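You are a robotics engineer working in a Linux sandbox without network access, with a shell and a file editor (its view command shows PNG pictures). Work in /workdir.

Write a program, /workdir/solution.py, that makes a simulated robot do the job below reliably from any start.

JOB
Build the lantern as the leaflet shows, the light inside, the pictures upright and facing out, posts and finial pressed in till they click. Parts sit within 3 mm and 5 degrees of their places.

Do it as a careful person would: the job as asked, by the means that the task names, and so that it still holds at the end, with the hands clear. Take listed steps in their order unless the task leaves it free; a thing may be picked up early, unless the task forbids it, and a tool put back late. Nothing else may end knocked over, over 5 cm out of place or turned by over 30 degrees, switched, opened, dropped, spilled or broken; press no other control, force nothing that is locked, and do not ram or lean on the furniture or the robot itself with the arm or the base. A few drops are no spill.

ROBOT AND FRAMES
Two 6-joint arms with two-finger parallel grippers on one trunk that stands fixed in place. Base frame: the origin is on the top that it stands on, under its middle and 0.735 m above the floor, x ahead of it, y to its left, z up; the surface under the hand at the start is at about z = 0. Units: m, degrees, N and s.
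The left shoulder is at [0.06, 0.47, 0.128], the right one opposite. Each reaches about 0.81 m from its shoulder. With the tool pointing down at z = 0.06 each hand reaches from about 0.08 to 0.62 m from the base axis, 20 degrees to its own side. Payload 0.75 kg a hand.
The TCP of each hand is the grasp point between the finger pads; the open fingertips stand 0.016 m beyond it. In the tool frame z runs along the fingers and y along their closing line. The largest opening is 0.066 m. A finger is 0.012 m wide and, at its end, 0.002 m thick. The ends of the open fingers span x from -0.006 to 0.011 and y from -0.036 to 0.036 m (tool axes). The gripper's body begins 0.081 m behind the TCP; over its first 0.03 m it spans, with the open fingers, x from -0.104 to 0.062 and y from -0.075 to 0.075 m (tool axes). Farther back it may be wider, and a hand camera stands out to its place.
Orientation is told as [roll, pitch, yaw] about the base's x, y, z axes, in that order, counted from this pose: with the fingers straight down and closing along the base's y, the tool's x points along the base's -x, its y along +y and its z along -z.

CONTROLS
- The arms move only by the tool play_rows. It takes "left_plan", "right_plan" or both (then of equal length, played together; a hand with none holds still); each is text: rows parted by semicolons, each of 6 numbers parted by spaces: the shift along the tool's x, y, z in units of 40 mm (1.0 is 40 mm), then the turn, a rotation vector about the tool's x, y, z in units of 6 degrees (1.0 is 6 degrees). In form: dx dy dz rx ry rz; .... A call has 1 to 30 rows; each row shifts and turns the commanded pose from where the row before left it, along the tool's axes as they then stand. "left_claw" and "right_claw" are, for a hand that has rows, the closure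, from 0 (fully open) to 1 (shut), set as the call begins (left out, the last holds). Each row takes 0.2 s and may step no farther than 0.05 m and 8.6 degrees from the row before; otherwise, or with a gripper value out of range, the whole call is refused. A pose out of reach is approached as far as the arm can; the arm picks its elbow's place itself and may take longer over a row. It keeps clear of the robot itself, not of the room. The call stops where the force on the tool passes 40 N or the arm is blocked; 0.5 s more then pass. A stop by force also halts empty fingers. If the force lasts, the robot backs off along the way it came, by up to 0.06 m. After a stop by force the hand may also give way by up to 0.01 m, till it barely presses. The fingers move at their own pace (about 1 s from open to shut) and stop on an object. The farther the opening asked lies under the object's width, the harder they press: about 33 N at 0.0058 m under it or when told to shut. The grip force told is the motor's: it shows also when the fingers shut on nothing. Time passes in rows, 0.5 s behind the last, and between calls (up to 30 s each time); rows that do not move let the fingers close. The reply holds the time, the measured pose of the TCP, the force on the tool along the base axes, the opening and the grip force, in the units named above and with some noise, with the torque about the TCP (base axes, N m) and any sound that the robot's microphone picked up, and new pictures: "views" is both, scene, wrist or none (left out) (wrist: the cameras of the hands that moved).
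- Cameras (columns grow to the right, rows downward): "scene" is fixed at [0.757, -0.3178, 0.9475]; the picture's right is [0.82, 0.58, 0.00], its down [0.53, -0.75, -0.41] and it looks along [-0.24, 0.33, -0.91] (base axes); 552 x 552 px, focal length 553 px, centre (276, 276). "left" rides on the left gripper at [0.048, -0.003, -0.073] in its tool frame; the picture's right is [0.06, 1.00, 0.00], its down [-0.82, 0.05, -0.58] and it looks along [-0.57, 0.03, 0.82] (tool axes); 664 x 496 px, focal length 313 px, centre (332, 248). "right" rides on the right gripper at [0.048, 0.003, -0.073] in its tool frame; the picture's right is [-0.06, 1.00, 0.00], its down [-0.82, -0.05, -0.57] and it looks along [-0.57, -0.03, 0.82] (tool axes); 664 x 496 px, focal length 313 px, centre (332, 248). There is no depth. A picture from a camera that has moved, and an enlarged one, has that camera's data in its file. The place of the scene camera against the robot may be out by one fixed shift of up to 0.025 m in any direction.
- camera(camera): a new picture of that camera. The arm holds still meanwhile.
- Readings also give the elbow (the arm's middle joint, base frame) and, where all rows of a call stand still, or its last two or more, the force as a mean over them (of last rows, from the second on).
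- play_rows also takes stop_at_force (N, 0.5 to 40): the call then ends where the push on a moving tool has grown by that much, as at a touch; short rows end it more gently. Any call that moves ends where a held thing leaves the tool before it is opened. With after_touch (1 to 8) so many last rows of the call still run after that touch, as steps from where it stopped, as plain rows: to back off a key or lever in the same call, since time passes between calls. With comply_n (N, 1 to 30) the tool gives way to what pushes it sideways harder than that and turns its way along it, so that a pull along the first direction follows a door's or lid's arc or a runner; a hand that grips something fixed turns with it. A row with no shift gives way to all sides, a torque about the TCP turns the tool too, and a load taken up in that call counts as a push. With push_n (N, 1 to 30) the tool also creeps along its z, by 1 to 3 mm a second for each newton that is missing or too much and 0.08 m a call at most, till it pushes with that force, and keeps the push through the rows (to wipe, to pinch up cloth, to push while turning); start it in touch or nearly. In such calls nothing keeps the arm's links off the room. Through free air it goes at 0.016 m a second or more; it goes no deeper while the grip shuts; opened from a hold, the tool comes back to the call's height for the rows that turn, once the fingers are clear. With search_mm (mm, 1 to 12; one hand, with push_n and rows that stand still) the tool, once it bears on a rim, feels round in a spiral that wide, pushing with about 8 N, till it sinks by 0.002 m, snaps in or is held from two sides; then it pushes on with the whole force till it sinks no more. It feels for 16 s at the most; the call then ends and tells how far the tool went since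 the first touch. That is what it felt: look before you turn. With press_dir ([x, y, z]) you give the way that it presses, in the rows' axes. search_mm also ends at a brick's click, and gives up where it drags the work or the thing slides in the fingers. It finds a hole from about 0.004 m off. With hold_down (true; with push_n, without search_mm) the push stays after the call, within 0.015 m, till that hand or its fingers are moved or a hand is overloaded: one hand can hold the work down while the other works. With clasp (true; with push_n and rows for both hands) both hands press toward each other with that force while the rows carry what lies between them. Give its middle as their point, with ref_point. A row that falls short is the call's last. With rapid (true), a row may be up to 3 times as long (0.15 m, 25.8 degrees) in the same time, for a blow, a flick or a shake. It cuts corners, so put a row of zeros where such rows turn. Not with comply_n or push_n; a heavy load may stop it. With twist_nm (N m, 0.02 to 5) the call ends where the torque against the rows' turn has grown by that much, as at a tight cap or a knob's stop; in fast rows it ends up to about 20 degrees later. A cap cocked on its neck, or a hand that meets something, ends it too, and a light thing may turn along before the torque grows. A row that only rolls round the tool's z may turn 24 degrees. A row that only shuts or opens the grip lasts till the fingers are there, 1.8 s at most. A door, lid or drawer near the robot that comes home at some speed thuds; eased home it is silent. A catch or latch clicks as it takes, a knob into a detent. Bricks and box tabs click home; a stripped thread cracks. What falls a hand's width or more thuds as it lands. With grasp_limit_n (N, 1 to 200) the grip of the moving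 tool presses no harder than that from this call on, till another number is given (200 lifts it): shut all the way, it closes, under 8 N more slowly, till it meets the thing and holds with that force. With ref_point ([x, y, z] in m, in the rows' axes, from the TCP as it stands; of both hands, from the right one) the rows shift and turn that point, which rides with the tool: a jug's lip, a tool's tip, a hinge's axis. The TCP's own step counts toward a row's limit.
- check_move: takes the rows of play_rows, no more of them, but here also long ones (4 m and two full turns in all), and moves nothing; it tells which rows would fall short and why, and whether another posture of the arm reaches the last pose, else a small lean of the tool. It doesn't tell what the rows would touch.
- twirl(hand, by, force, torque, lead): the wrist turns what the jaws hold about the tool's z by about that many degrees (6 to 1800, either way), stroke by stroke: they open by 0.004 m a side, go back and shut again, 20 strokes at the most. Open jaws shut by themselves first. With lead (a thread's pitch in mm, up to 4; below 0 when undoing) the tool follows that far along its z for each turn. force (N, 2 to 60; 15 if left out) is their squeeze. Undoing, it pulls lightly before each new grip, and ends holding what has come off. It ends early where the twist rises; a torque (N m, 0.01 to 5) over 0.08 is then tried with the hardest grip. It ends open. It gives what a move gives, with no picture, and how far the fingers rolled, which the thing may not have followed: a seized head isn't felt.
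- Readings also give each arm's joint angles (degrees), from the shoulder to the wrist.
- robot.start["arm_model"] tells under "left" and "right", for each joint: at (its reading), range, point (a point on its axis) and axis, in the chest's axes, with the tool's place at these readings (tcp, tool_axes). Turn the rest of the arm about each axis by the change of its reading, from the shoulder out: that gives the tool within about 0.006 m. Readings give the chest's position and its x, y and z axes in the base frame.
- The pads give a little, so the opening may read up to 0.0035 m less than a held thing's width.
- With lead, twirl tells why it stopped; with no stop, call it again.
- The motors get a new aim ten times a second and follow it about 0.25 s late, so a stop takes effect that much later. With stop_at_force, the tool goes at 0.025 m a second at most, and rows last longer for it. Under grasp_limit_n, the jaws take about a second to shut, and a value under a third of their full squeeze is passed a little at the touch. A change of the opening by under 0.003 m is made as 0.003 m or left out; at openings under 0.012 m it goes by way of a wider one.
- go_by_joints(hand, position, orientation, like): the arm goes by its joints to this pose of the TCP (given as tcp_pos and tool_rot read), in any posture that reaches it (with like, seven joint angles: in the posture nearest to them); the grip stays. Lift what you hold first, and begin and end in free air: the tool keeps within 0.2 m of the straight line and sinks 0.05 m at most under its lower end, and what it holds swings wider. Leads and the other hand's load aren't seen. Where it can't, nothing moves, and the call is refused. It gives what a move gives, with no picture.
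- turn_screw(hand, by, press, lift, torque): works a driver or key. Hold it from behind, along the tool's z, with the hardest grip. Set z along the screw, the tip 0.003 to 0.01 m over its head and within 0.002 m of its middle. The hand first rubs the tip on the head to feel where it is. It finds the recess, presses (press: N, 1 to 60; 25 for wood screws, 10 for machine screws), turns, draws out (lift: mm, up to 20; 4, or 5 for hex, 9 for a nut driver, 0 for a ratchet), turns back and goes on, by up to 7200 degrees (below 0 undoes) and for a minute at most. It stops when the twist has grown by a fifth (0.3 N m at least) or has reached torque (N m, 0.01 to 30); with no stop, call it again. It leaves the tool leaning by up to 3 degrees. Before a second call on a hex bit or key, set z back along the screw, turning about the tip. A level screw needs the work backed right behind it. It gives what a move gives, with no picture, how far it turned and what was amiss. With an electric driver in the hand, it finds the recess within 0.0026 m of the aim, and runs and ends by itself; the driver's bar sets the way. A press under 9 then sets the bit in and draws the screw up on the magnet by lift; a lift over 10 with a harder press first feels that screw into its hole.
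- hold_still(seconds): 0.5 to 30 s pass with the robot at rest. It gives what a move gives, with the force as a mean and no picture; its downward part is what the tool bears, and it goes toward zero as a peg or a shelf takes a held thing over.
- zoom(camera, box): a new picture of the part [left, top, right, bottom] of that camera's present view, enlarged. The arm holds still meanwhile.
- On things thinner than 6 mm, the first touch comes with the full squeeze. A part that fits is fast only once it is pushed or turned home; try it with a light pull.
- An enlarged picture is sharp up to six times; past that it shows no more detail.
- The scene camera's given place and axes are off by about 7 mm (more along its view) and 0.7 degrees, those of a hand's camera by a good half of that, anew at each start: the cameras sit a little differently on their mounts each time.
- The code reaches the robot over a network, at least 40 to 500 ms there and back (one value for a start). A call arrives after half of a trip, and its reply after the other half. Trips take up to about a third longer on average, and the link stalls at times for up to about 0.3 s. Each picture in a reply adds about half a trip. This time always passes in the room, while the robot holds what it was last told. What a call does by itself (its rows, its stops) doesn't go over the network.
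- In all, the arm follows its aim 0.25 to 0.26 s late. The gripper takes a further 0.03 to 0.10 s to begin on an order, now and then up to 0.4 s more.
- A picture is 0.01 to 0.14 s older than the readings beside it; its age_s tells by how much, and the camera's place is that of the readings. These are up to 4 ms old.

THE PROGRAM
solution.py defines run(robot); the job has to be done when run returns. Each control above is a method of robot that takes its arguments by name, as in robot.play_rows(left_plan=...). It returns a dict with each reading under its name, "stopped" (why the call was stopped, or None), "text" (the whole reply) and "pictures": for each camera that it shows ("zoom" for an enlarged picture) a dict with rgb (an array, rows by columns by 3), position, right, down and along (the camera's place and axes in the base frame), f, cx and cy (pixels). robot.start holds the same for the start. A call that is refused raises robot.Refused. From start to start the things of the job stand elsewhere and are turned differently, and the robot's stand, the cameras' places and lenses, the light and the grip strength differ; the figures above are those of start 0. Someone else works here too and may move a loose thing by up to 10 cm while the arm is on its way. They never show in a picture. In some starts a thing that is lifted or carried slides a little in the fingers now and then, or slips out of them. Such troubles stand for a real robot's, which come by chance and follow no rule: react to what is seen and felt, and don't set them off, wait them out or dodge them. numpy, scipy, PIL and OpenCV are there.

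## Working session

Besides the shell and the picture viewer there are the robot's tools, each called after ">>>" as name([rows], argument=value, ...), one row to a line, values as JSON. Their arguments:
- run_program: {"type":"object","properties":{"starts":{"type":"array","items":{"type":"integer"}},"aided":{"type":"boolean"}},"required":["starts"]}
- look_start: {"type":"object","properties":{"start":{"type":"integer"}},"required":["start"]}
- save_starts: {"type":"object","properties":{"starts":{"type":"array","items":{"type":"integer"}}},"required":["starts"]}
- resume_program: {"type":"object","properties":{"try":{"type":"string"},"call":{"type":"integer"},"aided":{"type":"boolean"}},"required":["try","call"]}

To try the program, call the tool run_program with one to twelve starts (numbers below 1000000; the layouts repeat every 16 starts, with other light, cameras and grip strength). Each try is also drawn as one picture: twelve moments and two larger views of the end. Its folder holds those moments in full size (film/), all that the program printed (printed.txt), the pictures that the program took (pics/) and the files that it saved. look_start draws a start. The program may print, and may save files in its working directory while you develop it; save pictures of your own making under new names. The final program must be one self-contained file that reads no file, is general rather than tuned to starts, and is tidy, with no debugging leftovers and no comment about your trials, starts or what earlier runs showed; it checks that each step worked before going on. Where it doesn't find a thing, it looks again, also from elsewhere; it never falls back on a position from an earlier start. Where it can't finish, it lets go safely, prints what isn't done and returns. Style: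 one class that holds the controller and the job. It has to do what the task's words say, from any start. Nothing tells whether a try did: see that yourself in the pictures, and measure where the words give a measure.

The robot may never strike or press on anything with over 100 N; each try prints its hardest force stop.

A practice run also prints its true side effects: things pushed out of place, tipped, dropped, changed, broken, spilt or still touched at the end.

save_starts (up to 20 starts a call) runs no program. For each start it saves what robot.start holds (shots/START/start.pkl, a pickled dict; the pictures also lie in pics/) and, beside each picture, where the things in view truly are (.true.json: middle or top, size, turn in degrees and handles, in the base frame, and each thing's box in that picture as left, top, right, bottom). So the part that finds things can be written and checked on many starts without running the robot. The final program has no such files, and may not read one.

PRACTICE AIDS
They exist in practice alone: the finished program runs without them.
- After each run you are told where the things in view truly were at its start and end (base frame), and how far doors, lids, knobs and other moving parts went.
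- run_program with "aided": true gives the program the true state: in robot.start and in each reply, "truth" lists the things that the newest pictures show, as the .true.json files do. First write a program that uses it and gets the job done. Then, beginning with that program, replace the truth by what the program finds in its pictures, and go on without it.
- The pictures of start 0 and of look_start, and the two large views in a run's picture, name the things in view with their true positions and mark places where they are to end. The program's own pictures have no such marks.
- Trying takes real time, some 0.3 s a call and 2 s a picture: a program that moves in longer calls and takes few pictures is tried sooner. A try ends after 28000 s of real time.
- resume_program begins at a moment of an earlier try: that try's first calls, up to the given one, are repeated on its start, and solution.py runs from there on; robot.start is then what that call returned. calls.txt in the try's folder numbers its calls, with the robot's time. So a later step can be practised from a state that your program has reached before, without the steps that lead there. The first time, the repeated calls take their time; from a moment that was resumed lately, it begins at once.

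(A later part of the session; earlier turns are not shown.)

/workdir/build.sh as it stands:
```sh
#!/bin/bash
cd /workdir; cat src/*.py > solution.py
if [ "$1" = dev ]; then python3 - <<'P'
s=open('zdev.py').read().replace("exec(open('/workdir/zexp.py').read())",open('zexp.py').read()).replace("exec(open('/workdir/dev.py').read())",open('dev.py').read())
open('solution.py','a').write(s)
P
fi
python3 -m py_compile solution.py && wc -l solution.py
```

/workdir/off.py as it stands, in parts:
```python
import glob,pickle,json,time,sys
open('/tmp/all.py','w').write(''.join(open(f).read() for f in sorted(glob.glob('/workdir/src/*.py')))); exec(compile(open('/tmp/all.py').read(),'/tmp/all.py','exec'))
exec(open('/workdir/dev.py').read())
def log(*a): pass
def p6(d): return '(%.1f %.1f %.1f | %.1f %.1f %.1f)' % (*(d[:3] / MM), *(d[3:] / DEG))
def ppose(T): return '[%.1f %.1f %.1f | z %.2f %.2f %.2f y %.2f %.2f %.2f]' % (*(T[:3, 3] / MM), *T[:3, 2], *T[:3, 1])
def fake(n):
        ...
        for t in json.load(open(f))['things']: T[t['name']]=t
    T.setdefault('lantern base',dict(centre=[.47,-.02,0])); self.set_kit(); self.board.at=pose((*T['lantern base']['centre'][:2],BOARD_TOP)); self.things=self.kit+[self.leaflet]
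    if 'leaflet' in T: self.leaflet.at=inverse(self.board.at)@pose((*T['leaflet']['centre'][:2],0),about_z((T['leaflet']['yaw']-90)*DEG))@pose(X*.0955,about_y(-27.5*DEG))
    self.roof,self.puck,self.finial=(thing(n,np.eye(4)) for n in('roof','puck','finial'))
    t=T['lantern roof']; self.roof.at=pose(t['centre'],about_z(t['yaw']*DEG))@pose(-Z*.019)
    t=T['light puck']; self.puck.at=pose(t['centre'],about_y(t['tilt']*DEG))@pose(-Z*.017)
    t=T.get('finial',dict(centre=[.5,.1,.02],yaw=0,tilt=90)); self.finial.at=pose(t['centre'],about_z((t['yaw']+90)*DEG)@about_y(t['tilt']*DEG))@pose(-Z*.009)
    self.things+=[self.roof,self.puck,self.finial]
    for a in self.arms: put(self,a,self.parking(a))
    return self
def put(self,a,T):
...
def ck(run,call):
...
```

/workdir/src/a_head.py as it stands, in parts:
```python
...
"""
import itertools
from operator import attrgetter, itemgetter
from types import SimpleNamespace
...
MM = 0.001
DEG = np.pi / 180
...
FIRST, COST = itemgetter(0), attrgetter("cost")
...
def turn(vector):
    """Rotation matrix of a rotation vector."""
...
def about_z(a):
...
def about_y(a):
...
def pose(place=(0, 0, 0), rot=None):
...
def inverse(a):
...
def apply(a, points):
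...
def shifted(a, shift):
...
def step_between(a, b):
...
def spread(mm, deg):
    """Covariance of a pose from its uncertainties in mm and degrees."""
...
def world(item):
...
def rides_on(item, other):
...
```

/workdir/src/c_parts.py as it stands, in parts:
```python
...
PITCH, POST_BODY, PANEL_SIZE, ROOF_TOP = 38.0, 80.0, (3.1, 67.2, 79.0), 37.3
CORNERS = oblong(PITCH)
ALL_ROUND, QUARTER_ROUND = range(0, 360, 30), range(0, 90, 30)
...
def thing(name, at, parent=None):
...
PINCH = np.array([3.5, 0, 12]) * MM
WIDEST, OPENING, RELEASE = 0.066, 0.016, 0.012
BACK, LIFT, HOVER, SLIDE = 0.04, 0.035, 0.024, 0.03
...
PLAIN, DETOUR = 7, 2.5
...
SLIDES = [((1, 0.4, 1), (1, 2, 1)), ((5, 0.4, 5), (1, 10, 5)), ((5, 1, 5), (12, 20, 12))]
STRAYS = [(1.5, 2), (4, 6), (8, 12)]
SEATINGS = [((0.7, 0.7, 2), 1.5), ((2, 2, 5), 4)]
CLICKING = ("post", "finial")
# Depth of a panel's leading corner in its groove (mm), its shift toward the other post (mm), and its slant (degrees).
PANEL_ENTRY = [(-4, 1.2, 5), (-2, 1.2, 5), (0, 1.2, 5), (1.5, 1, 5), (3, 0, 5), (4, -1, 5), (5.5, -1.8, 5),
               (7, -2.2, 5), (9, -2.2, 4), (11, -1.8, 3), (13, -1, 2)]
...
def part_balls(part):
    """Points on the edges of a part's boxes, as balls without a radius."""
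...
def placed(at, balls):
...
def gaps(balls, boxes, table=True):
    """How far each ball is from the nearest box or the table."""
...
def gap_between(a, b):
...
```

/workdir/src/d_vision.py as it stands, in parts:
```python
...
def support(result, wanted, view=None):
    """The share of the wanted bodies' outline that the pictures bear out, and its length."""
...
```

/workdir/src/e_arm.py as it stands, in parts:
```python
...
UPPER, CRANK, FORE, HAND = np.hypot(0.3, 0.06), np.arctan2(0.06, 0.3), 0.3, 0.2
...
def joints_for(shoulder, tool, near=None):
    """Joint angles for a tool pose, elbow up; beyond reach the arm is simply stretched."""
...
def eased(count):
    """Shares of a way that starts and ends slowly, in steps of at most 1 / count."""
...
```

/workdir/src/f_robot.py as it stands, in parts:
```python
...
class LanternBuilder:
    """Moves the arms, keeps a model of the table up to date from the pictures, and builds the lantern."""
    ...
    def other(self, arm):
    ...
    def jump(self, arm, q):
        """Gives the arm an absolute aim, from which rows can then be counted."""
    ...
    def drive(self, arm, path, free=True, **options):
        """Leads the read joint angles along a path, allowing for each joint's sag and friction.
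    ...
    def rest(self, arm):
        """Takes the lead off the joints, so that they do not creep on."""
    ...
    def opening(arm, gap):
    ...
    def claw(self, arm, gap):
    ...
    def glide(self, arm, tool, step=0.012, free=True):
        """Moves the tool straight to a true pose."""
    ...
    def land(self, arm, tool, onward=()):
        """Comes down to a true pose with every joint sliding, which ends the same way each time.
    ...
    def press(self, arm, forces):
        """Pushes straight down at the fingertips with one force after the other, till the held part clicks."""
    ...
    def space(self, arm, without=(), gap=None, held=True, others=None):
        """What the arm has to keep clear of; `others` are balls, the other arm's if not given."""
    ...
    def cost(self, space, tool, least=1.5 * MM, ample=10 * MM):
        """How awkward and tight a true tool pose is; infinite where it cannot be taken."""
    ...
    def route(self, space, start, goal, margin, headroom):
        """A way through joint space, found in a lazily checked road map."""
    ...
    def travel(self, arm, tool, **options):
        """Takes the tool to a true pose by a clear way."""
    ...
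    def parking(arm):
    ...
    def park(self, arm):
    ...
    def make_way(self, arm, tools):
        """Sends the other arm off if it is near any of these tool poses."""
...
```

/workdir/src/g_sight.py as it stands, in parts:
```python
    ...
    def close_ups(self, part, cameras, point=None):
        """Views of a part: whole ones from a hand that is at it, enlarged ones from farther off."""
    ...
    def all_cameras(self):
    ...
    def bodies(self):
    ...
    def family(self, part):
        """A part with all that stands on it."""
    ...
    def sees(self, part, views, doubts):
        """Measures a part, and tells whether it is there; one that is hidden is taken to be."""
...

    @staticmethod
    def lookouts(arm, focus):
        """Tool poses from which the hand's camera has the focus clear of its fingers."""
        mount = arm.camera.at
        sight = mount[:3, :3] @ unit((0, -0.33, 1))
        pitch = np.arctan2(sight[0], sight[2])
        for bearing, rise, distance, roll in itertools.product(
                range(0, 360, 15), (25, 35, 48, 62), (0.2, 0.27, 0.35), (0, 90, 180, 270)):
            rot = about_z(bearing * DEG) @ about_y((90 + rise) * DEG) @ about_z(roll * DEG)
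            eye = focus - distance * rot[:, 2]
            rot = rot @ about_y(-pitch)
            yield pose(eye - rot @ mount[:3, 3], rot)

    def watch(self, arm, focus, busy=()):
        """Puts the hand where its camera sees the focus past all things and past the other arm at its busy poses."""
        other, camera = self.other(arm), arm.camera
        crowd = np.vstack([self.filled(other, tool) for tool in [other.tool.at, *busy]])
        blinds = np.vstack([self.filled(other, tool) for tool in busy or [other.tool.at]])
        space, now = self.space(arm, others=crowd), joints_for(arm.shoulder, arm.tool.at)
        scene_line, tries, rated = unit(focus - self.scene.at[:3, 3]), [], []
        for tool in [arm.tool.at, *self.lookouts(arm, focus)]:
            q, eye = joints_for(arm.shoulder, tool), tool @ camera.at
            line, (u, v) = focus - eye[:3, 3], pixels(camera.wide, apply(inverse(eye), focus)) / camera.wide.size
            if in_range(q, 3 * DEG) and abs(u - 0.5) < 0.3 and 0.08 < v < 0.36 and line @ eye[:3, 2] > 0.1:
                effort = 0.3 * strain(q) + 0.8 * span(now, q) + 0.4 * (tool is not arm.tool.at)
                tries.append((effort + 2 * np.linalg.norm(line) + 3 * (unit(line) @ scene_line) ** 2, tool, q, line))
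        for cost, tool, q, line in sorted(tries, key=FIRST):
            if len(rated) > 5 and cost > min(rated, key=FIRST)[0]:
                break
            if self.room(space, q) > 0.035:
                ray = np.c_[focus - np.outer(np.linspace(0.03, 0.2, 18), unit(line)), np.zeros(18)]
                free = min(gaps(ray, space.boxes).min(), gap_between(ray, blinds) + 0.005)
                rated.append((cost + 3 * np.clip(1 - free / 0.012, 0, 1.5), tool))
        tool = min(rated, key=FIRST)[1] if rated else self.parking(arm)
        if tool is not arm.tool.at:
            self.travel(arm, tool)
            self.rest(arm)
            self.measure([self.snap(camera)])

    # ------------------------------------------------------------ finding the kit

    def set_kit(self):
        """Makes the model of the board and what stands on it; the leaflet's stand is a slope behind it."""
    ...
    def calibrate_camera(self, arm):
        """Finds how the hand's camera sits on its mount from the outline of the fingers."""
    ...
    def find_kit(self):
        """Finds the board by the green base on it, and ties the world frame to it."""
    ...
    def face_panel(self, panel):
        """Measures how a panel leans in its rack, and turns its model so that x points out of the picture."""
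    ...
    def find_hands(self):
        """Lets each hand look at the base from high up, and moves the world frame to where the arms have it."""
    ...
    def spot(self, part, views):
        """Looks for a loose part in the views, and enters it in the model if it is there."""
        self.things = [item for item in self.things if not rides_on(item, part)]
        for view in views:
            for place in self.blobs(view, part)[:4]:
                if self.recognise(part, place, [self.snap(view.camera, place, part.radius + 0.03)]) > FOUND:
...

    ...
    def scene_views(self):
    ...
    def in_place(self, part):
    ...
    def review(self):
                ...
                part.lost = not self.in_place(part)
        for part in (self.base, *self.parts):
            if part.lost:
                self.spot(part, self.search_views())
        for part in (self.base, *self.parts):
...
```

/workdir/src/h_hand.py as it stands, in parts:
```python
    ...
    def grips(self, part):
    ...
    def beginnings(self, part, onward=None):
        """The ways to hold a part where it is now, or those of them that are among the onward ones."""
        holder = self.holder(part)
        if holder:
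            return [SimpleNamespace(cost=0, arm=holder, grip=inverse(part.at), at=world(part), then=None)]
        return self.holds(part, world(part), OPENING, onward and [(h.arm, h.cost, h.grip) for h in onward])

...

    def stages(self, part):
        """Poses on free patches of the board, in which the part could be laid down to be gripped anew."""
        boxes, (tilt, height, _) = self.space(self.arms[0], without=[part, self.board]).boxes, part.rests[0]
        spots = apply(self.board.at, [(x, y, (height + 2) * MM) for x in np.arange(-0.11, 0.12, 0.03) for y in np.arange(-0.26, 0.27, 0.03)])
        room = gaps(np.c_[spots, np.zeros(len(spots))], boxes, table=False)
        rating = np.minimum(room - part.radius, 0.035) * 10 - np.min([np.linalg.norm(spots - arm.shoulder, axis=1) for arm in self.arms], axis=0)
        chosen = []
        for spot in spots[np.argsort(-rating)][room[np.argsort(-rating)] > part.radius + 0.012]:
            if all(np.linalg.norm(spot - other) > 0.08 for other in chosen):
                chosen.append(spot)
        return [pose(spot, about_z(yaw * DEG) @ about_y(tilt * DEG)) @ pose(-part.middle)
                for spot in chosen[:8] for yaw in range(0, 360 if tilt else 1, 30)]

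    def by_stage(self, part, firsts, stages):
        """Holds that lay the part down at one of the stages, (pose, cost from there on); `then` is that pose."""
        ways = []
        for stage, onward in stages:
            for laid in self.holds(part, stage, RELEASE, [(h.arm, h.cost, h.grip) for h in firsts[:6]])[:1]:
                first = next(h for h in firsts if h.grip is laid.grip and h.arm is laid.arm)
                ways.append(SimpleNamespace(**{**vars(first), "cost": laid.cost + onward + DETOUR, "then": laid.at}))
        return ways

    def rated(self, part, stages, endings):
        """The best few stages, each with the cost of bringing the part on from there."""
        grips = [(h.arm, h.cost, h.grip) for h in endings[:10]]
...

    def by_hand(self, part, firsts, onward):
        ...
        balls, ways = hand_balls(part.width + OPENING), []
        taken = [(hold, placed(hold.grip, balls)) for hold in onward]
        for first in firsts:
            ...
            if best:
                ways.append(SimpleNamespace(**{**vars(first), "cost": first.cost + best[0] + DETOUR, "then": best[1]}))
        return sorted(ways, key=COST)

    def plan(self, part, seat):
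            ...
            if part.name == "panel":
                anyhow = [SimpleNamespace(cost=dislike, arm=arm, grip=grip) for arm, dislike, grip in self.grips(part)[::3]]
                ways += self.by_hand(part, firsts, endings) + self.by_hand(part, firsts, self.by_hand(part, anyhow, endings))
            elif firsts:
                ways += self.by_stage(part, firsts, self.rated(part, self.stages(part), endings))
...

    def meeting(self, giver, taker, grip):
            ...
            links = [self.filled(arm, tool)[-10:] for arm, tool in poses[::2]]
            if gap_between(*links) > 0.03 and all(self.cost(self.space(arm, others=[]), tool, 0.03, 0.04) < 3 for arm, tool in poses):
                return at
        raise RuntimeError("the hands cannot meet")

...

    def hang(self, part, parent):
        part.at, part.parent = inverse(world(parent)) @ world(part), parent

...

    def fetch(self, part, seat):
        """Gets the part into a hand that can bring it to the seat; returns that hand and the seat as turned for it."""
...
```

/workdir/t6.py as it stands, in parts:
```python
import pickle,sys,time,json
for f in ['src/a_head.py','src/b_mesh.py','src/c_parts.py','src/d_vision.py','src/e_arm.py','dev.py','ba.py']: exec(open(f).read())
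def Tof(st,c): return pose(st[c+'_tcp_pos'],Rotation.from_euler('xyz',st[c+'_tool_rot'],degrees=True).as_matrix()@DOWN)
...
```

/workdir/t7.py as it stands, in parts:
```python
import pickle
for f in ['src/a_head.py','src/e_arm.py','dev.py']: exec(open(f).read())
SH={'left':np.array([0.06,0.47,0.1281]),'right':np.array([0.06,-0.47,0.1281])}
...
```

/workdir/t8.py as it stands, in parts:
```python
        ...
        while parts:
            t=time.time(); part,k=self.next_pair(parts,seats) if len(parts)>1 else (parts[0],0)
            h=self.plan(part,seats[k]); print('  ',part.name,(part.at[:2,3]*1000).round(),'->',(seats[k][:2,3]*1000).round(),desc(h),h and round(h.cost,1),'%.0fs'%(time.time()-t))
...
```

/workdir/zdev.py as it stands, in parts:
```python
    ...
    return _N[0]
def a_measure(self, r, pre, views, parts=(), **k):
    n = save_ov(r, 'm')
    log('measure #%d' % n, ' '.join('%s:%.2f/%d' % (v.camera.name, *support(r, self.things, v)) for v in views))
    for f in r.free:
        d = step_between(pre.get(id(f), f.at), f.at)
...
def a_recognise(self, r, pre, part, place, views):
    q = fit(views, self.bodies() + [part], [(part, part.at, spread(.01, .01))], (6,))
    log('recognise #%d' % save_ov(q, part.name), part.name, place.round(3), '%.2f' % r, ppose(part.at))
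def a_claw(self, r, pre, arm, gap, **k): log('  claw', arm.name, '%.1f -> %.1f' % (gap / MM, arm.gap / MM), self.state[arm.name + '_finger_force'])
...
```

```bash
cd /workdir && cat > /tmp/e3.py <<'P'
import sys,re,glob; sys.path.insert(0,'/workdir')
from sub import *
G='src/g_sight.py'
sub(G,'''        self.things = [item for item in self.things if not rides_on(item, part)]
        for view''','''        self.things = [item for item in self.things if not rides_on(item, part)]
        part.parent = self.board
        for view''')
sub(G,'''        for part in (self.base, *self.parts):
            if part.lost:
                self.spot''','''        for part in (*self.posts, *self.panels):
            if part.lost and any(item is part for item in self.things):
                part.parent, part.at = self.board, part.home
                part.lost = not self.in_place(part)
        for part in (self.base, *self.parts):
            if part.lost:
                self.spot''')
H='src/h_hand.py'
between(H,'    def stages(self','    def rated(','''    def stages(self, part):
        """Poses on free patches of the board, in which the part could be laid down to be gripped anew."""
        boxes, (tilt, height, _) = self.space(self.arms[0], without=[part, self.board]).boxes, part.rests[0]
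        grid = itertools.product(np.arange(-0.11, 0.12, 0.03), np.arange(-0.26, 0.27, 0.03), [(height + 2) * MM])
        spots = apply(self.board.at, list(grid))
        room = gaps(np.c_[spots, np.zeros(len(spots))], boxes, table=False) - part.radius
        order = np.argsort(cdist(spots, [arm.shoulder for arm in self.arms]).min(axis=1) - 10 * np.minimum(room, 0.035))
        chosen = []
        for spot in spots[order][room[order] > 0.012]:
            if all(np.linalg.norm(spot - other) > 0.08 for other in chosen):
                chosen.append(spot)
        return [pose(spot, about_z(yaw * DEG) @ about_y(tilt * DEG)) @ pose(-part.middle)
                for spot in chosen[:8] for yaw in (ALL_ROUND if tilt else [0])]

    def by_stage(self, part, firsts, stages):
        """Holds that lay the part down at one of the stages, (pose, cost from there on); `then` is that pose."""
        ways = []
        for stage, onward in stages:
            for laid in self.holds(part, stage, RELEASE, [(h.arm, h.cost, h.grip) for h in firsts[:6]])[:1]:
                first = next(h for h in firsts if h.grip is laid.grip and h.arm is laid.arm)
                ways.append(SimpleNamespace(**vars(first) | dict(cost=laid.cost + onward + DETOUR, then=laid.at)))
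        return sorted(ways, key=COST)

''')
sub(H,'''SimpleNamespace(**{**vars(first), "cost": first.cost + best[0] + DETOUR, "then": best[1]})''','''SimpleNamespace(**vars(first) | dict(cost=first.cost + best[0] + DETOUR, then=best[1]))''')
sub(H,'''                anyhow = [SimpleNamespace(cost=dislike, arm=arm, grip=grip) for arm, dislike, grip in self.grips(part)[::3]]
                ways += self.by_hand(part, firsts, endings) + self.by_hand(part, firsts, self.by_hand(part, anyhow, endings))
''','''                anyhow = [SimpleNamespace(cost=cost, arm=arm, grip=grip) for arm, cost, grip in self.grips(part)[::3]]
                ways += self.by_hand(part, firsts, endings + self.by_hand(part, anyhow, endings))
''')
sub(H,'''        taken = [(hold, placed(hold.grip, balls)) for hold in onward]''','''        taken = [(hold, placed(hold.grip, balls)) for hold in sorted(onward, key=COST)]''')
sub(H,'''            if gap_between(*links) > 0.03 and all(self.cost(self.space(arm, others=[]), tool, 0.03, 0.04) < 3 for arm, tool in poses):
                return at''','''            costs = (self.cost(self.space(arm, others=[]), tool, 0.03, 0.04) for arm, tool in poses)
            if gap_between(*links) > 0.03 and all(cost < 3 for cost in costs):
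                return at''')
between(H,'    def hang(self',None,'''    @staticmethod
    def hang(part, parent):
        part.at, part.parent = inverse(world(parent)) @ world(part), parent

    def reach_for(self, arm, part, grip):
        """Brings the open fingers round a part, by sight."""
        tool, giver = world(part) @ grip, self.holder(part)
        away = self.leaving(self.space_round(arm, part, OPENING), tool)[1]
        if not giver:
            self.make_way(arm, [tool, shifted(tool, away), shifted(tool, Z * LIFT)])
        self.travel(arm, shifted(tool, away), **self.opening(arm, part.width + OPENING))
        cameras = self.all_cameras() if giver else [arm.camera, self.scene]
        for share, doubts in ((0.35, STRAYS), (0, [(0.7, 1), (2, 3)])):
            seen = self.sees(part, self.close_ups(part, cameras), doubts)
            if not giver and (not seen or np.linalg.norm((world(part) @ grip - tool)[:3, 3]) > 0.008):
                part.lost = not seen
                raise RuntimeError(f"the {part.name} is not where it was")
            self.glide(arm, shifted(world(part) @ grip, away * share))
        for _ in range(2):
            if np.linalg.norm((world(part) @ grip - arm.tool.at)[:3, 3]) > 1.3 * MM:
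                self.glide(arm, world(part) @ grip)

    @staticmethod
    def gripped(arm, part):
        return max(part.width - 5 * MM, 1 * MM) < arm.gap < part.width + 3 * MM

    def close_on(self, arm, part, grip):
        """Shuts the fingers, and hangs the part on the hand if they have stopped at its width."""
        self.rest(arm)
        self.claw(arm, 0)
        if not self.gripped(arm, part):
            self.withdraw(arm, part, OPENING)
            part.lost = part.parent is self.board
            raise RuntimeError(f"the fingers missed the {part.name}")
        self.hang(part, arm.tool)
        part.at = shifted(part.at, -Y * apply(part.at @ grip, PINCH)[1])
        arm.held = part

    def withdraw(self, arm, part, opening):
        self.claw(arm, part.width + opening)
        self.glide(arm, shifted(arm.tool.at, self.leaving(self.space_round(arm, part, opening), arm.tool.at)[1]))

    def feel_hold(self, arm):
        """Tells from the opening of the fingers whether the part is still between them."""
        part = arm.held
        if not self.gripped(arm, part):
            self.hang(part, self.board)
            arm.held, part.lost = None, True
        return not part.lost

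    def check_hold(self, arm, cameras, point=None):
        """Measures how a part lies in the hand; it may have slid, or slipped out."""
        part = arm.held
        views = self.close_ups(part, cameras, point)
        if not self.feel_hold(arm):
            raise RuntimeError(f"the {part.name} has left the hand")
        self.sees(part, views, SLIDES)

    def lift(self, arm):
        """Raises the held part till it is out of whatever it stood in."""
        balls, boxes, rise = placed(world(arm.held), part_balls(arm.held)), self.space(arm).boxes, LIFT
        while rise < 0.12 and gaps(balls + (0, 0, rise - 0.01, 0), boxes).min() < 0:
            rise += 0.01
        self.glide(arm, shifted(arm.tool.at, Z * rise), step=0.008)

    def take(self, arm, part, grip):
        self.reach_for(arm, part, grip)
        self.close_on(arm, part, grip)
        self.lift(arm)
        self.check_hold(arm, [arm.camera, self.scene])

    def let_go(self, arm, parent=None):
        part, arm.held = arm.held, None
        if parent:
            self.hang(part, parent)
        self.rest(arm)
        self.withdraw(arm, part, RELEASE)

    def hand_over(self, giver, taker, grip):
        part = giver.held
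        tool = self.meeting(giver, taker, grip) @ inverse(part.at)
        self.make_way(giver, [tool])
        self.travel(giver, tool)
        self.rest(giver)
        self.check_hold(giver, [giver.camera, self.scene])
        self.reach_for(taker, part, grip)
        self.close_on(taker, part, grip)
        self.let_go(giver)
        self.check_hold(taker, self.all_cameras())

    def lay_down(self, arm, at):
        part = arm.held
        tool = at @ inverse(part.at)
        self.make_way(arm, [tool, tool @ pose(-Z * BACK), shifted(tool, Z * LIFT)])
        self.travel(arm, shifted(tool, Z * LIFT))
        for height, step in ((0.01, 0.012), (0, 0.004)):
            self.check_hold(arm, [arm.camera, self.scene])
            self.glide(arm, shifted(at, Z * height) @ inverse(part.at), step, free=height > 0)
        self.let_go(arm, self.board)

    def set_aside(self, arm):
        """Lays whatever the hand holds on a free patch of the board."""
        part = arm.held
        stages = [(stage, 0) for stage in self.stages(part)]
        for hold in self.by_stage(part, self.beginnings(part), stages)[:1]:
            self.lay_down(arm, hold.then)

    def fetch(self, part, seat):
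        """Gets the part into a hand that can bring it to the seat; returns that hand and the seat as turned for it."""
        for _ in range(6):
            hold, holder = self.plan(part, seat), self.holder(part)
            if hold is None:
                self.daring = min(self.daring + 2 * MM, 6 * MM)
                raise RuntimeError(f"no grip brings the {part.name} to its place")
            if not holder:
                self.take(hold.arm, part, inverse(world(part)) @ hold.at @ hold.grip)
            elif hold.then is None:
                return holder, pose(seat[:3, 3], world(self.base)[:3, :3].T @ hold.at[:3, :3])
            elif part.name == "panel":
                self.hand_over(holder, hold.then.arm, hold.then.grip)
            else:
                self.lay_down(holder, hold.then)
                self.review()
        raise RuntimeError(f"the {part.name} does not lie well in the hand")

    # ------------------------------------------------------------ setting a part in its seat

    def tool_for(self, arm, at):
        """The tool pose that has the held part at a pose on the base."""
        return world(self.base) @ at @ inverse(arm.held.at)

    def off_seat(self, part, seat):
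        """How far a part is from a pose on the base: shift and turn, in that pose's axes."""
        return step_between(np.eye(4), inverse(world(self.base) @ seat) @ world(part))

    def gauge(self, arm, at):
        """Looks at the foot of the held part with all cameras, and tells how far it is from a pose on the base."""
        self.check_hold(arm, self.all_cameras(), np.zeros(3))
        return self.off_seat(arm.held, at)

    def carry(self, arm, seat):
        """Carries the held part over its seat, with the other hand watching."""
        part = arm.held
        over, entering = (self.tool_for(arm, shifted(seat, Z * height)) for height in (part.entry + HOVER, part.entry))
        focus = apply(world(self.base), seat[:3, 3] + Z * part.entry)
        self.watch(self.other(arm), focus, [over, entering, entering @ pose(-Z * BACK)])
        self.travel(arm, over)
        self.gauge(arm, seat)

    def enter(self, arm, poses):
        """Rehearses the descent to the first of these poses on the base, then makes it and goes on through the rest."""
        for rehearsal in range(5):
            self.land(arm, self.tool_for(arm, poses[0]))
            if np.linalg.norm(self.gauge(arm, poses[0]) * (1, 1, 0.3, 0.02, 0.02, 0.02)) < (0.5 + 0.4 * rehearsal) * MM:
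                break
        self.base.cov = self.base.cov + JOLT
        self.land(arm, self.tool_for(arm, poses[0]), [self.tool_for(arm, at) for at in poses[1:]])

    def set_in(self, arm, seat):
        """Lowers the held part into its seat, and presses a post or the finial till it clicks."""
        part = arm.held
        self.enter(arm, [shifted(seat, Z * height) for height in np.arange(part.entry + 0.004, -0.002, -0.002)])
        for force in (2, 6):
            self.press(arm, [force])
            off = self.gauge(arm, seat)
            if not 3 * MM < off[2] < part.entry - 1.5 * MM or np.linalg.norm(off[:2]) > 1.5 * MM:
                break
        if not part.clicked and (off[2] > part.entry / 2 or np.linalg.norm(off[:2]) > 3 * MM):
            raise RuntimeError(f"the {part.name} caught on the rim")
        if part.name in CLICKING and not part.clicked:
            self.press(arm, range(12, 37, 4))
        self.let_go(arm, self.base)

    def slide_in(self, arm, seat):
        """Sets one corner of a panel into a groove, leans on that post till the other is in, and lets it down."""
        part = arm.held
        side = np.sign(apply(inverse(part.at), -Z * HAND)[1])
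        corner, poses = Y * side * PANEL_SIZE[1] / 2 * MM, []
        for depth, inward, slant in PANEL_ENTRY:
            at = pose(corner + Z * (part.entry - depth * MM) - Y * side * inward * MM, turn(-X * side * slant * DEG))
            poses.append(seat @ at @ pose(-corner))
        self.enter(arm, poses)
        off = self.gauge(arm, seat)
        if off[2] + abs(off[3]) * PANEL_SIZE[1] / 2 * MM > part.entry - 3 * MM or abs(off[0]) > 2 * MM:
            raise RuntimeError("the panel caught on a post")
        for height in (0.055, SLIDE):
            self.glide(arm, self.tool_for(arm, shifted(seat, Z * height)), step=0.005, free=False)
        self.let_go(arm, self.base)

    def inspect(self, part, seat):
        """Looks at a part that was let go in its seat, and tells how far above it it stands."""
        self.base.cov = self.base.cov + JOLT
        part.at = seat
        seen = self.sees(part, self.close_ups(part, self.all_cameras()), SEATINGS)
        off = self.off_seat(part, seat)
        sits = seen and np.linalg.norm(off[:3] * (1, 1, 0.5)) < 2.5 * MM and np.linalg.norm(off[3:5]) < 4 * DEG
        if not sits and not part.clicked:
            part.lost = not seen
            raise RuntimeError(f"the {part.name} does not sit in its place")
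        return off[2]

    def press_home(self, part):
        """Grips a post or the finial anew where it stands, and presses it harder."""
        for hold in self.holds(part, world(part), OPENING)[:1]:
            grip = inverse(world(part)) @ hold.at @ hold.grip
            self.reach_for(hold.arm, part, grip)
            self.close_on(hold.arm, part, grip)
            self.press(hold.arm, (10, 20, 28, 34, 48))
            self.let_go(hold.arm, self.base)

    def install(self, part, seat):
        """Brings a part into a seat of the base, and checks that it sits there."""
        if part.lost or self.base.lost:
            raise RuntimeError(f"the {part.name if part.lost else 'base'} is not to be found")
        if not part.clicked:
            arm, seat = self.fetch(part, seat)
            self.carry(arm, seat)
            (self.slide_in if part.name == "panel" else self.set_in)(arm, seat)
        proud = self.inspect(part, seat)
        for _ in range(3):
            if part.name in CLICKING and not part.clicked:
                self.press_home(part)
                proud = self.inspect(part, seat)
        if part.name in CLICKING and not part.clicked and proud > 0.5 * MM:
            raise RuntimeError(f"the {part.name} has not clicked")
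        part.at, part.seated = seat, True
''')
sub('src/c_parts.py','CLICKING = (','JOLT = spread((2, 2, 0), (0, 0, 2))\nTRIES = 8\nCLICKING = (')
P
python3 /tmp/e3.py; cat > src/j_job.py <<'P'

    # ------------------------------------------------------------ the job

    def recover(self):
        """After a setback, gets the hands clear of everything."""
        self.shunned += [self.heading] if self.heading else []
        for arm in self.arms:
            if arm.held and arm.held.clicked:
                self.let_go(arm, self.base)
            elif arm.held and self.feel_hold(arm) and world(arm.held)[2, 3] < 0.16:
                self.lift(arm)
        for arm in self.arms:
            if not arm.held:
                self.park(arm)

    def persist(self, step, *arguments):
        """Carries out a step, looking round before each try; tells whether it worked."""
        self.heading, self.shunned, self.daring = None, [], 0.0
        for attempt in range(TRIES):
            try:
                if attempt:
                    with contextlib.suppress(RuntimeError):
                        self.recover()
                self.review()
                step(*arguments)
                return True
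            except RuntimeError as setback:
                print(f"Setback: {setback}.")
        return False

    def survey(self):
        """Draws the arms back, and finds the kit, the hands and the loose parts."""
        for arm in self.arms:
            self.jump(arm, joints_for(arm.shoulder, shifted(arm.read, Z * 0.015)))
            self.drive(arm, arm.q + np.outer(eased(12), joints_for(arm.shoulder, self.parking(arm)) - arm.q))
            self.rest(arm)
            self.calibrate_camera(arm)
        if not any(self.find_kit() for _ in range(3)):
            raise RuntimeError("the kit is not to be seen")
        for panel in self.panels:
            self.face_panel(panel)
        views = self.scene_views()
        for part in (self.roof, self.puck, self.finial):
            self.spot(part, views)
        with contextlib.suppress(RuntimeError):
            self.find_hands()

    def steps(self):
        """The leaflet's steps: parts that are alike, and their seats on the base."""
        return [([self.puck], [pose(-Z * 10 * MM)]),
                (self.posts, [pose(np.r_[corner, 0] * MM) for corner in CORNERS]),
                (self.panels, [pose(rot=about_z(k * np.pi / 2)) @ pose(X * PITCH * MM) for k in range(4)]),
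                ([self.roof], [pose(Z * POST_BODY * MM)]),
                ([self.finial], [pose(Z * (POST_BODY + ROOF_TOP + 0.7) * MM)])]

    def next_pair(self, parts, seats):
        """The number of the seat that is hardest to fill, and the part that suits it best."""
        if len(parts) == 1:
            return 0, parts[0]
        costs = np.array([[getattr(self.plan(part, seat), "cost", 99) for part in parts] for seat in seats])
        hardest = costs.min(axis=1).argmax()
        return hardest, parts[costs[hardest].argmin()]

    @contextlib.contextmanager
    def imagined(self, steps):
        """For a while, has the model as it will be after these steps."""
        kept = [(part, part.parent, part.at) for part in self.parts]
        for parts, seats in steps:
            for part, seat in zip(parts, seats):
                part.parent, part.at = self.base, seat
        yield
        for part, parent, at in kept:
            part.parent, part.at = parent, at

    def keep_in_reach(self):
        """Moves the finial to a better place now, if the lantern would be in the way of taking it at the end."""
        *earlier, ((part,), (seat,)) = self.steps()
        holder = self.holder(part)
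        if part.lost or holder:
            return holder and self.set_aside(holder)
        stages = self.stages(part)
        with self.imagined(earlier):
            later = getattr(self.plan(part, seat), "cost", np.inf)
            stages = [] if later < 2 * PLAIN else self.rated(part, stages, self.endings(part, seat))
        ways = self.by_stage(part, self.beginnings(part), stages) if stages else []
        if ways and ways[0].cost + 2 < later:
            arm = ways[0].arm
            self.take(arm, part, inverse(world(part)) @ ways[0].at @ ways[0].grip)
            ways = self.by_stage(part, self.beginnings(part), stages)
            self.lay_down(arm, ways[0].then) if ways else self.set_aside(arm)

    def assemble(self):
        self.survey()
        for parts, seats in self.steps():
            if parts[0].name in ("post", "roof"):
                self.persist(self.keep_in_reach)
            while seats:
                number, part = self.next_pair([part for part in parts if not part.seated], seats)
                if not self.persist(self.install, part, seats.pop(number)):
                    raise RuntimeError(f"the {part.name} could not be put in")

    def stand_clear(self):
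        """Puts down whatever is still held, and draws both arms back."""
        for arm in self.arms:
            for _ in range(3):
                with contextlib.suppress(RuntimeError):
                    self.recover()
                    if arm.held:
                        self.set_aside(arm)
                    self.park(arm)
                    break

    def build(self):
        """Does the job, and says how it ended."""
        try:
            self.assemble()
        except RuntimeError as failure:
            print(f"Giving up: {failure}.")
        if self.things:
            self.stand_clear()
        undone = [part.name for part in self.parts if not (part.seated and self.in_place(part))]
        print("Not in place: " + ", ".join(undone) + "." if undone else "The lantern is built.")


def run(robot):
    LanternBuilder(robot).build()
P
python3 - <<'P'
import sys; sys.path.insert(0,'/workdir')
from sub import *
sub('src/a_head.py','import itertools\n','import contextlib\nimport itertools\n')
sub('src/g_sight.py','''        part.parent = self.board
        for view''','''        part.parent, part.lost = self.board, True
        for view''')
sub('src/j_job.py','''        holder = self.holder(part)
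        if part.lost or holder:
            return holder and self.set_aside(holder)
''','''        if self.holder(part):
            self.set_aside(self.holder(part))
        if part.lost or self.holder(part):
            return
''')
sub('src/j_job.py','''            ways = self.by_stage(part, self.beginnings(part), stages)
            self.lay_down(arm, ways[0].then) if ways else self.set_aside(arm)
''','''            self.set_aside(arm, stages)
''')
between('src/h_hand.py','    def set_aside','    def fetch','''    def set_aside(self, arm, stages=()):
        """Lays what the hand holds at the best of these rated stages, or else on any free patch of the board."""
        part, holds = arm.held, self.beginnings(arm.held)
        ways = self.by_stage(part, holds, stages) or self.by_stage(part, holds, [(at, 0) for at in self.stages(part)])
        if not ways:
            self.daring = min(self.daring + 2 * MM, DARING)
            raise RuntimeError(f"there is no room to put the {part.name} down")
        self.lay_down(arm, ways[0].then)

''')
sub('src/h_hand.py','2 * MM, 6 * MM)','2 * MM, DARING)')
sub('src/c_parts.py','TRIES = 8\n','TRIES, DARING = 8, 6 * MM\n')
sub('src/j_job.py','''        if part.lost or self.holder(part):
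            return''','''        if part.lost:
            return''')
P
cat > zexp.py <<'P'
RESUME=None
for _n in 'travel watch spot study glide land press take reach_for let_go hand_over lay_down carry enter press_home recover set_aside keep_in_reach'.split(): wrap(_n)
import sys
_inst=B.install
def _install(self,part,seat):
    checkpoint(self,part.name); log('=========== INSTALL',part.name,short(seat)); return _inst(self,part,seat)
B.install=_install
_off=B.off_seat
def _off_seat(self,part,seat):
    r=_off(self,part,seat); who=sys._getframe(1).f_code.co_name
    if who=='gauge': who=sys._getframe(2).f_code.co_name
    log('   '+dict(enter='MISS',set_in='IN',slide_in='IN',inspect='SEATED').get(who,who),p6(r)); return r
B.off_seat=_off_seat
_gl=glance
def glance(views,bodies,item,wanted):
    r=_gl(views,bodies,item,wanted)
    if sys._getframe(1).f_code.co_name=='in_place' or r[1]<HIDDEN: log('glance',item.name,'%.2f/%d'%r)
    return r
_lk=lock_on
def lock_on(views,bodies,item,wanted,ranges,enough=0.8):
    r=_lk(views,bodies,item,wanted,ranges,enough); lv=[k for k,c in enumerate(ranges) if c is item.cov][0]
    if lv: log('   WIDE',item.name,lv,'%.2f'%r)
    return r
def a_face(self,r,pre,panel): log('FACE',ppose(panel.at))
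wrap('face_panel',a_face)
def a_plan(self,r,pre,part,seat):
    if sys._getframe(2).f_code.co_name in('fetch','keep_in_reach'): log('  plan',part.name,r and '%s %.1f %s'%(r.arm.name,r.cost,'' if r.then is None else 'relay'))
wrap('plan',a_plan)
def main(self): self.build()
P
python3 - <<'P'
import sys; sys.path.insert(0,'/workdir')
from sub import *
sub('zdev.py',"def a_measure(self, r, pre, views, parts=(), **k):","def a_measure(self, r, pre, views, *a, **k):")
sub('zdev.py',"for v in views))\n","for v in views), 'lantern %.2f/%d' % support(r, self.family(self.base)))\n")
sub('zdev.py',"q = fit(views, self.bodies() + [part], [(part, part.at, spread(.01, .01))], (6,))\n    log('recognise #%d' % save_ov(q, part.name), part.name, place.round(3), '%.2f' % r, ppose(part.at))",
 "q = fit(views, [b for b in self.bodies() if not rides_on(b, part)] + self.family(part), [(part, part.at, spread(.01, .01))], (6,))\n    log('recognise #%d' % save_ov(q, part.name), part.name, len(views), place.round(3), '%.2f' % r, ppose(world(part)))")
sub('off.py',"self.set_kit(); ","")
sub('off.py',"    self.roof,self.puck,self.finial=(thing(n,np.eye(4)) for n in('roof','puck','finial'))\n","")
sub('off.py',"    self.things+=[self.roof,self.puck,self.finial]\n","    self.things+=[self.roof,self.puck,self.finial]\n    for p in (self.roof,self.puck,self.finial): p.at=inverse(self.board.at)@p.at\n")
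P
./build.sh dev; awk 'length>120' src/*.py | cut -c1-60; python3 -c "import pyflakes" 2>&1; timeout 500 python3 t8.py 6
```

```text
2103 solution.py
    score = score * np.where(wrong & ~coloured[:, None], np.
                found.hit = (found.score[rows, best] > 0.12)
        result = fit(views, bodies, [(frame, at, frame.cov +
        mask = {GREEN: green, GOLD: gold * (light > 35), WHI
        self.scene.cov = fit([view], bodies, [scene, (board,
Traceback (most recent call last):
  File "<string>", line 1, in <module>
    import pyflakes
ModuleNotFoundError: No module named 'pyflakes'
6 y0 0.03
   puck [  68. -289.] -> [-0. -0.] r+30@0,19^ 1.6 3sTraceback (most recent call last):
  File "/workdir/t8.py", line 15, in <module>
    h=self.plan(part,seats[k]); print('  ',part.name,(part.at[:2,3]*1000).round(),'->',(seats[k][:2,3]*1000).round(),desc(h),h and round(h.cost,1),'%.0fs'%(time.time()-t))
                     ~~~~~^^^
TypeError: list indices must be integers or slices, not types.SimpleNamespace
```

```bash
cd /workdir && sed -i 's/world(arm.held)\[2, 3\] < 0.16/world(arm.held)[2, 3] < 0.18/' src/j_job.py && sed -i 's/part,k=self.next_pair(parts,seats) if len(parts)>1 else (parts\[0\],0)/k,part=self.next_pair(parts,seats)/' t8.py && cat > /tmp/t.py <<'P'
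exec(open('/workdir/off.py').read())
s=ck('025_start31',53); s.shunned=[]; s.daring=0; s.heading=None
arm=s.arms[1]
for p in s.things:
    if p.name in KINDS: vars(p).update({k:v for k,v in KINDS[p.name].items() if k not in('boxes',)})
h=s.plan(s.puck,pose(-Z*.01)); print(h.cost,ppose(h.then))
tool=shifted(h.then@inverse(s.puck.at),Z*LIFT)
a,b=joints_for(arm.shoulder,arm.tool.at),joints_for(arm.shoulder,tool); sp=s.space(arm); print(a/DEG,b/DEG,s.room(sp,a),s.room(sp,b))
for m,hd in((.025,.04),(.008,0)):
    t=time.time(); w=s.route(sp,a,b,m,hd); print(w and len(w),time.time()-t)
P
python3 /tmp/t.py; timeout 500 python3 t8.py 6
```

```text
3.4487359117389316 [361.2 -330.0 13.0 | z 0.00 0.00 1.00 y -0.99 0.13 0.00]
[35.28 58.85 33.2  10.32 47.95  5.59] [   0.71   31.25   99.44   41.39  101.15 -146.92] 0.03229384920447924 0.03699995813613168
None 1.977020025253296
3 1.72825026512146
6 y0 0.03
   puck [  68. -289.] -> [-0. -0.] r+30@0,19^ 1.6 3s
   post [   7. -125.] -> [38. 38.] r+60@0,66^ 2.3 3s
   post [   7. -195.] -> [ 38. -38.] r+50@0,66^ 1.0 2s
   post [  85. -125.] -> [-38.  38.] r+40@0,66^ 0.9 1s
   post [  85. -195.] -> [-38. -38.] r+30@0,66^ 0.4 0s
   panel [  0. 230.] -> [ -0. -38.] l-45@0,69^ 2.2 4s
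   panel [ 85. 230.] -> [-38.   0.] l+0@-20,69v>r+60@20,69v 5.1 2s
   panel [  0. 128.] -> [38.  0.] l+45@20,69^ 0.6 1s
   panel [ 85. 128.] -> [ 0. 38.] l+30@0,69^ 0.3 0s
   roof [ -97. -128.] -> [0. 0.] r+23@0,31^ 0.7 1s
   finial [139. 183.] -> [0. 0.] l+70@0,9^ 3.2 2s
```

```bash
cd /workdir && ./build.sh dev && cp -r src src_026
```

```text
2103 solution.py
```

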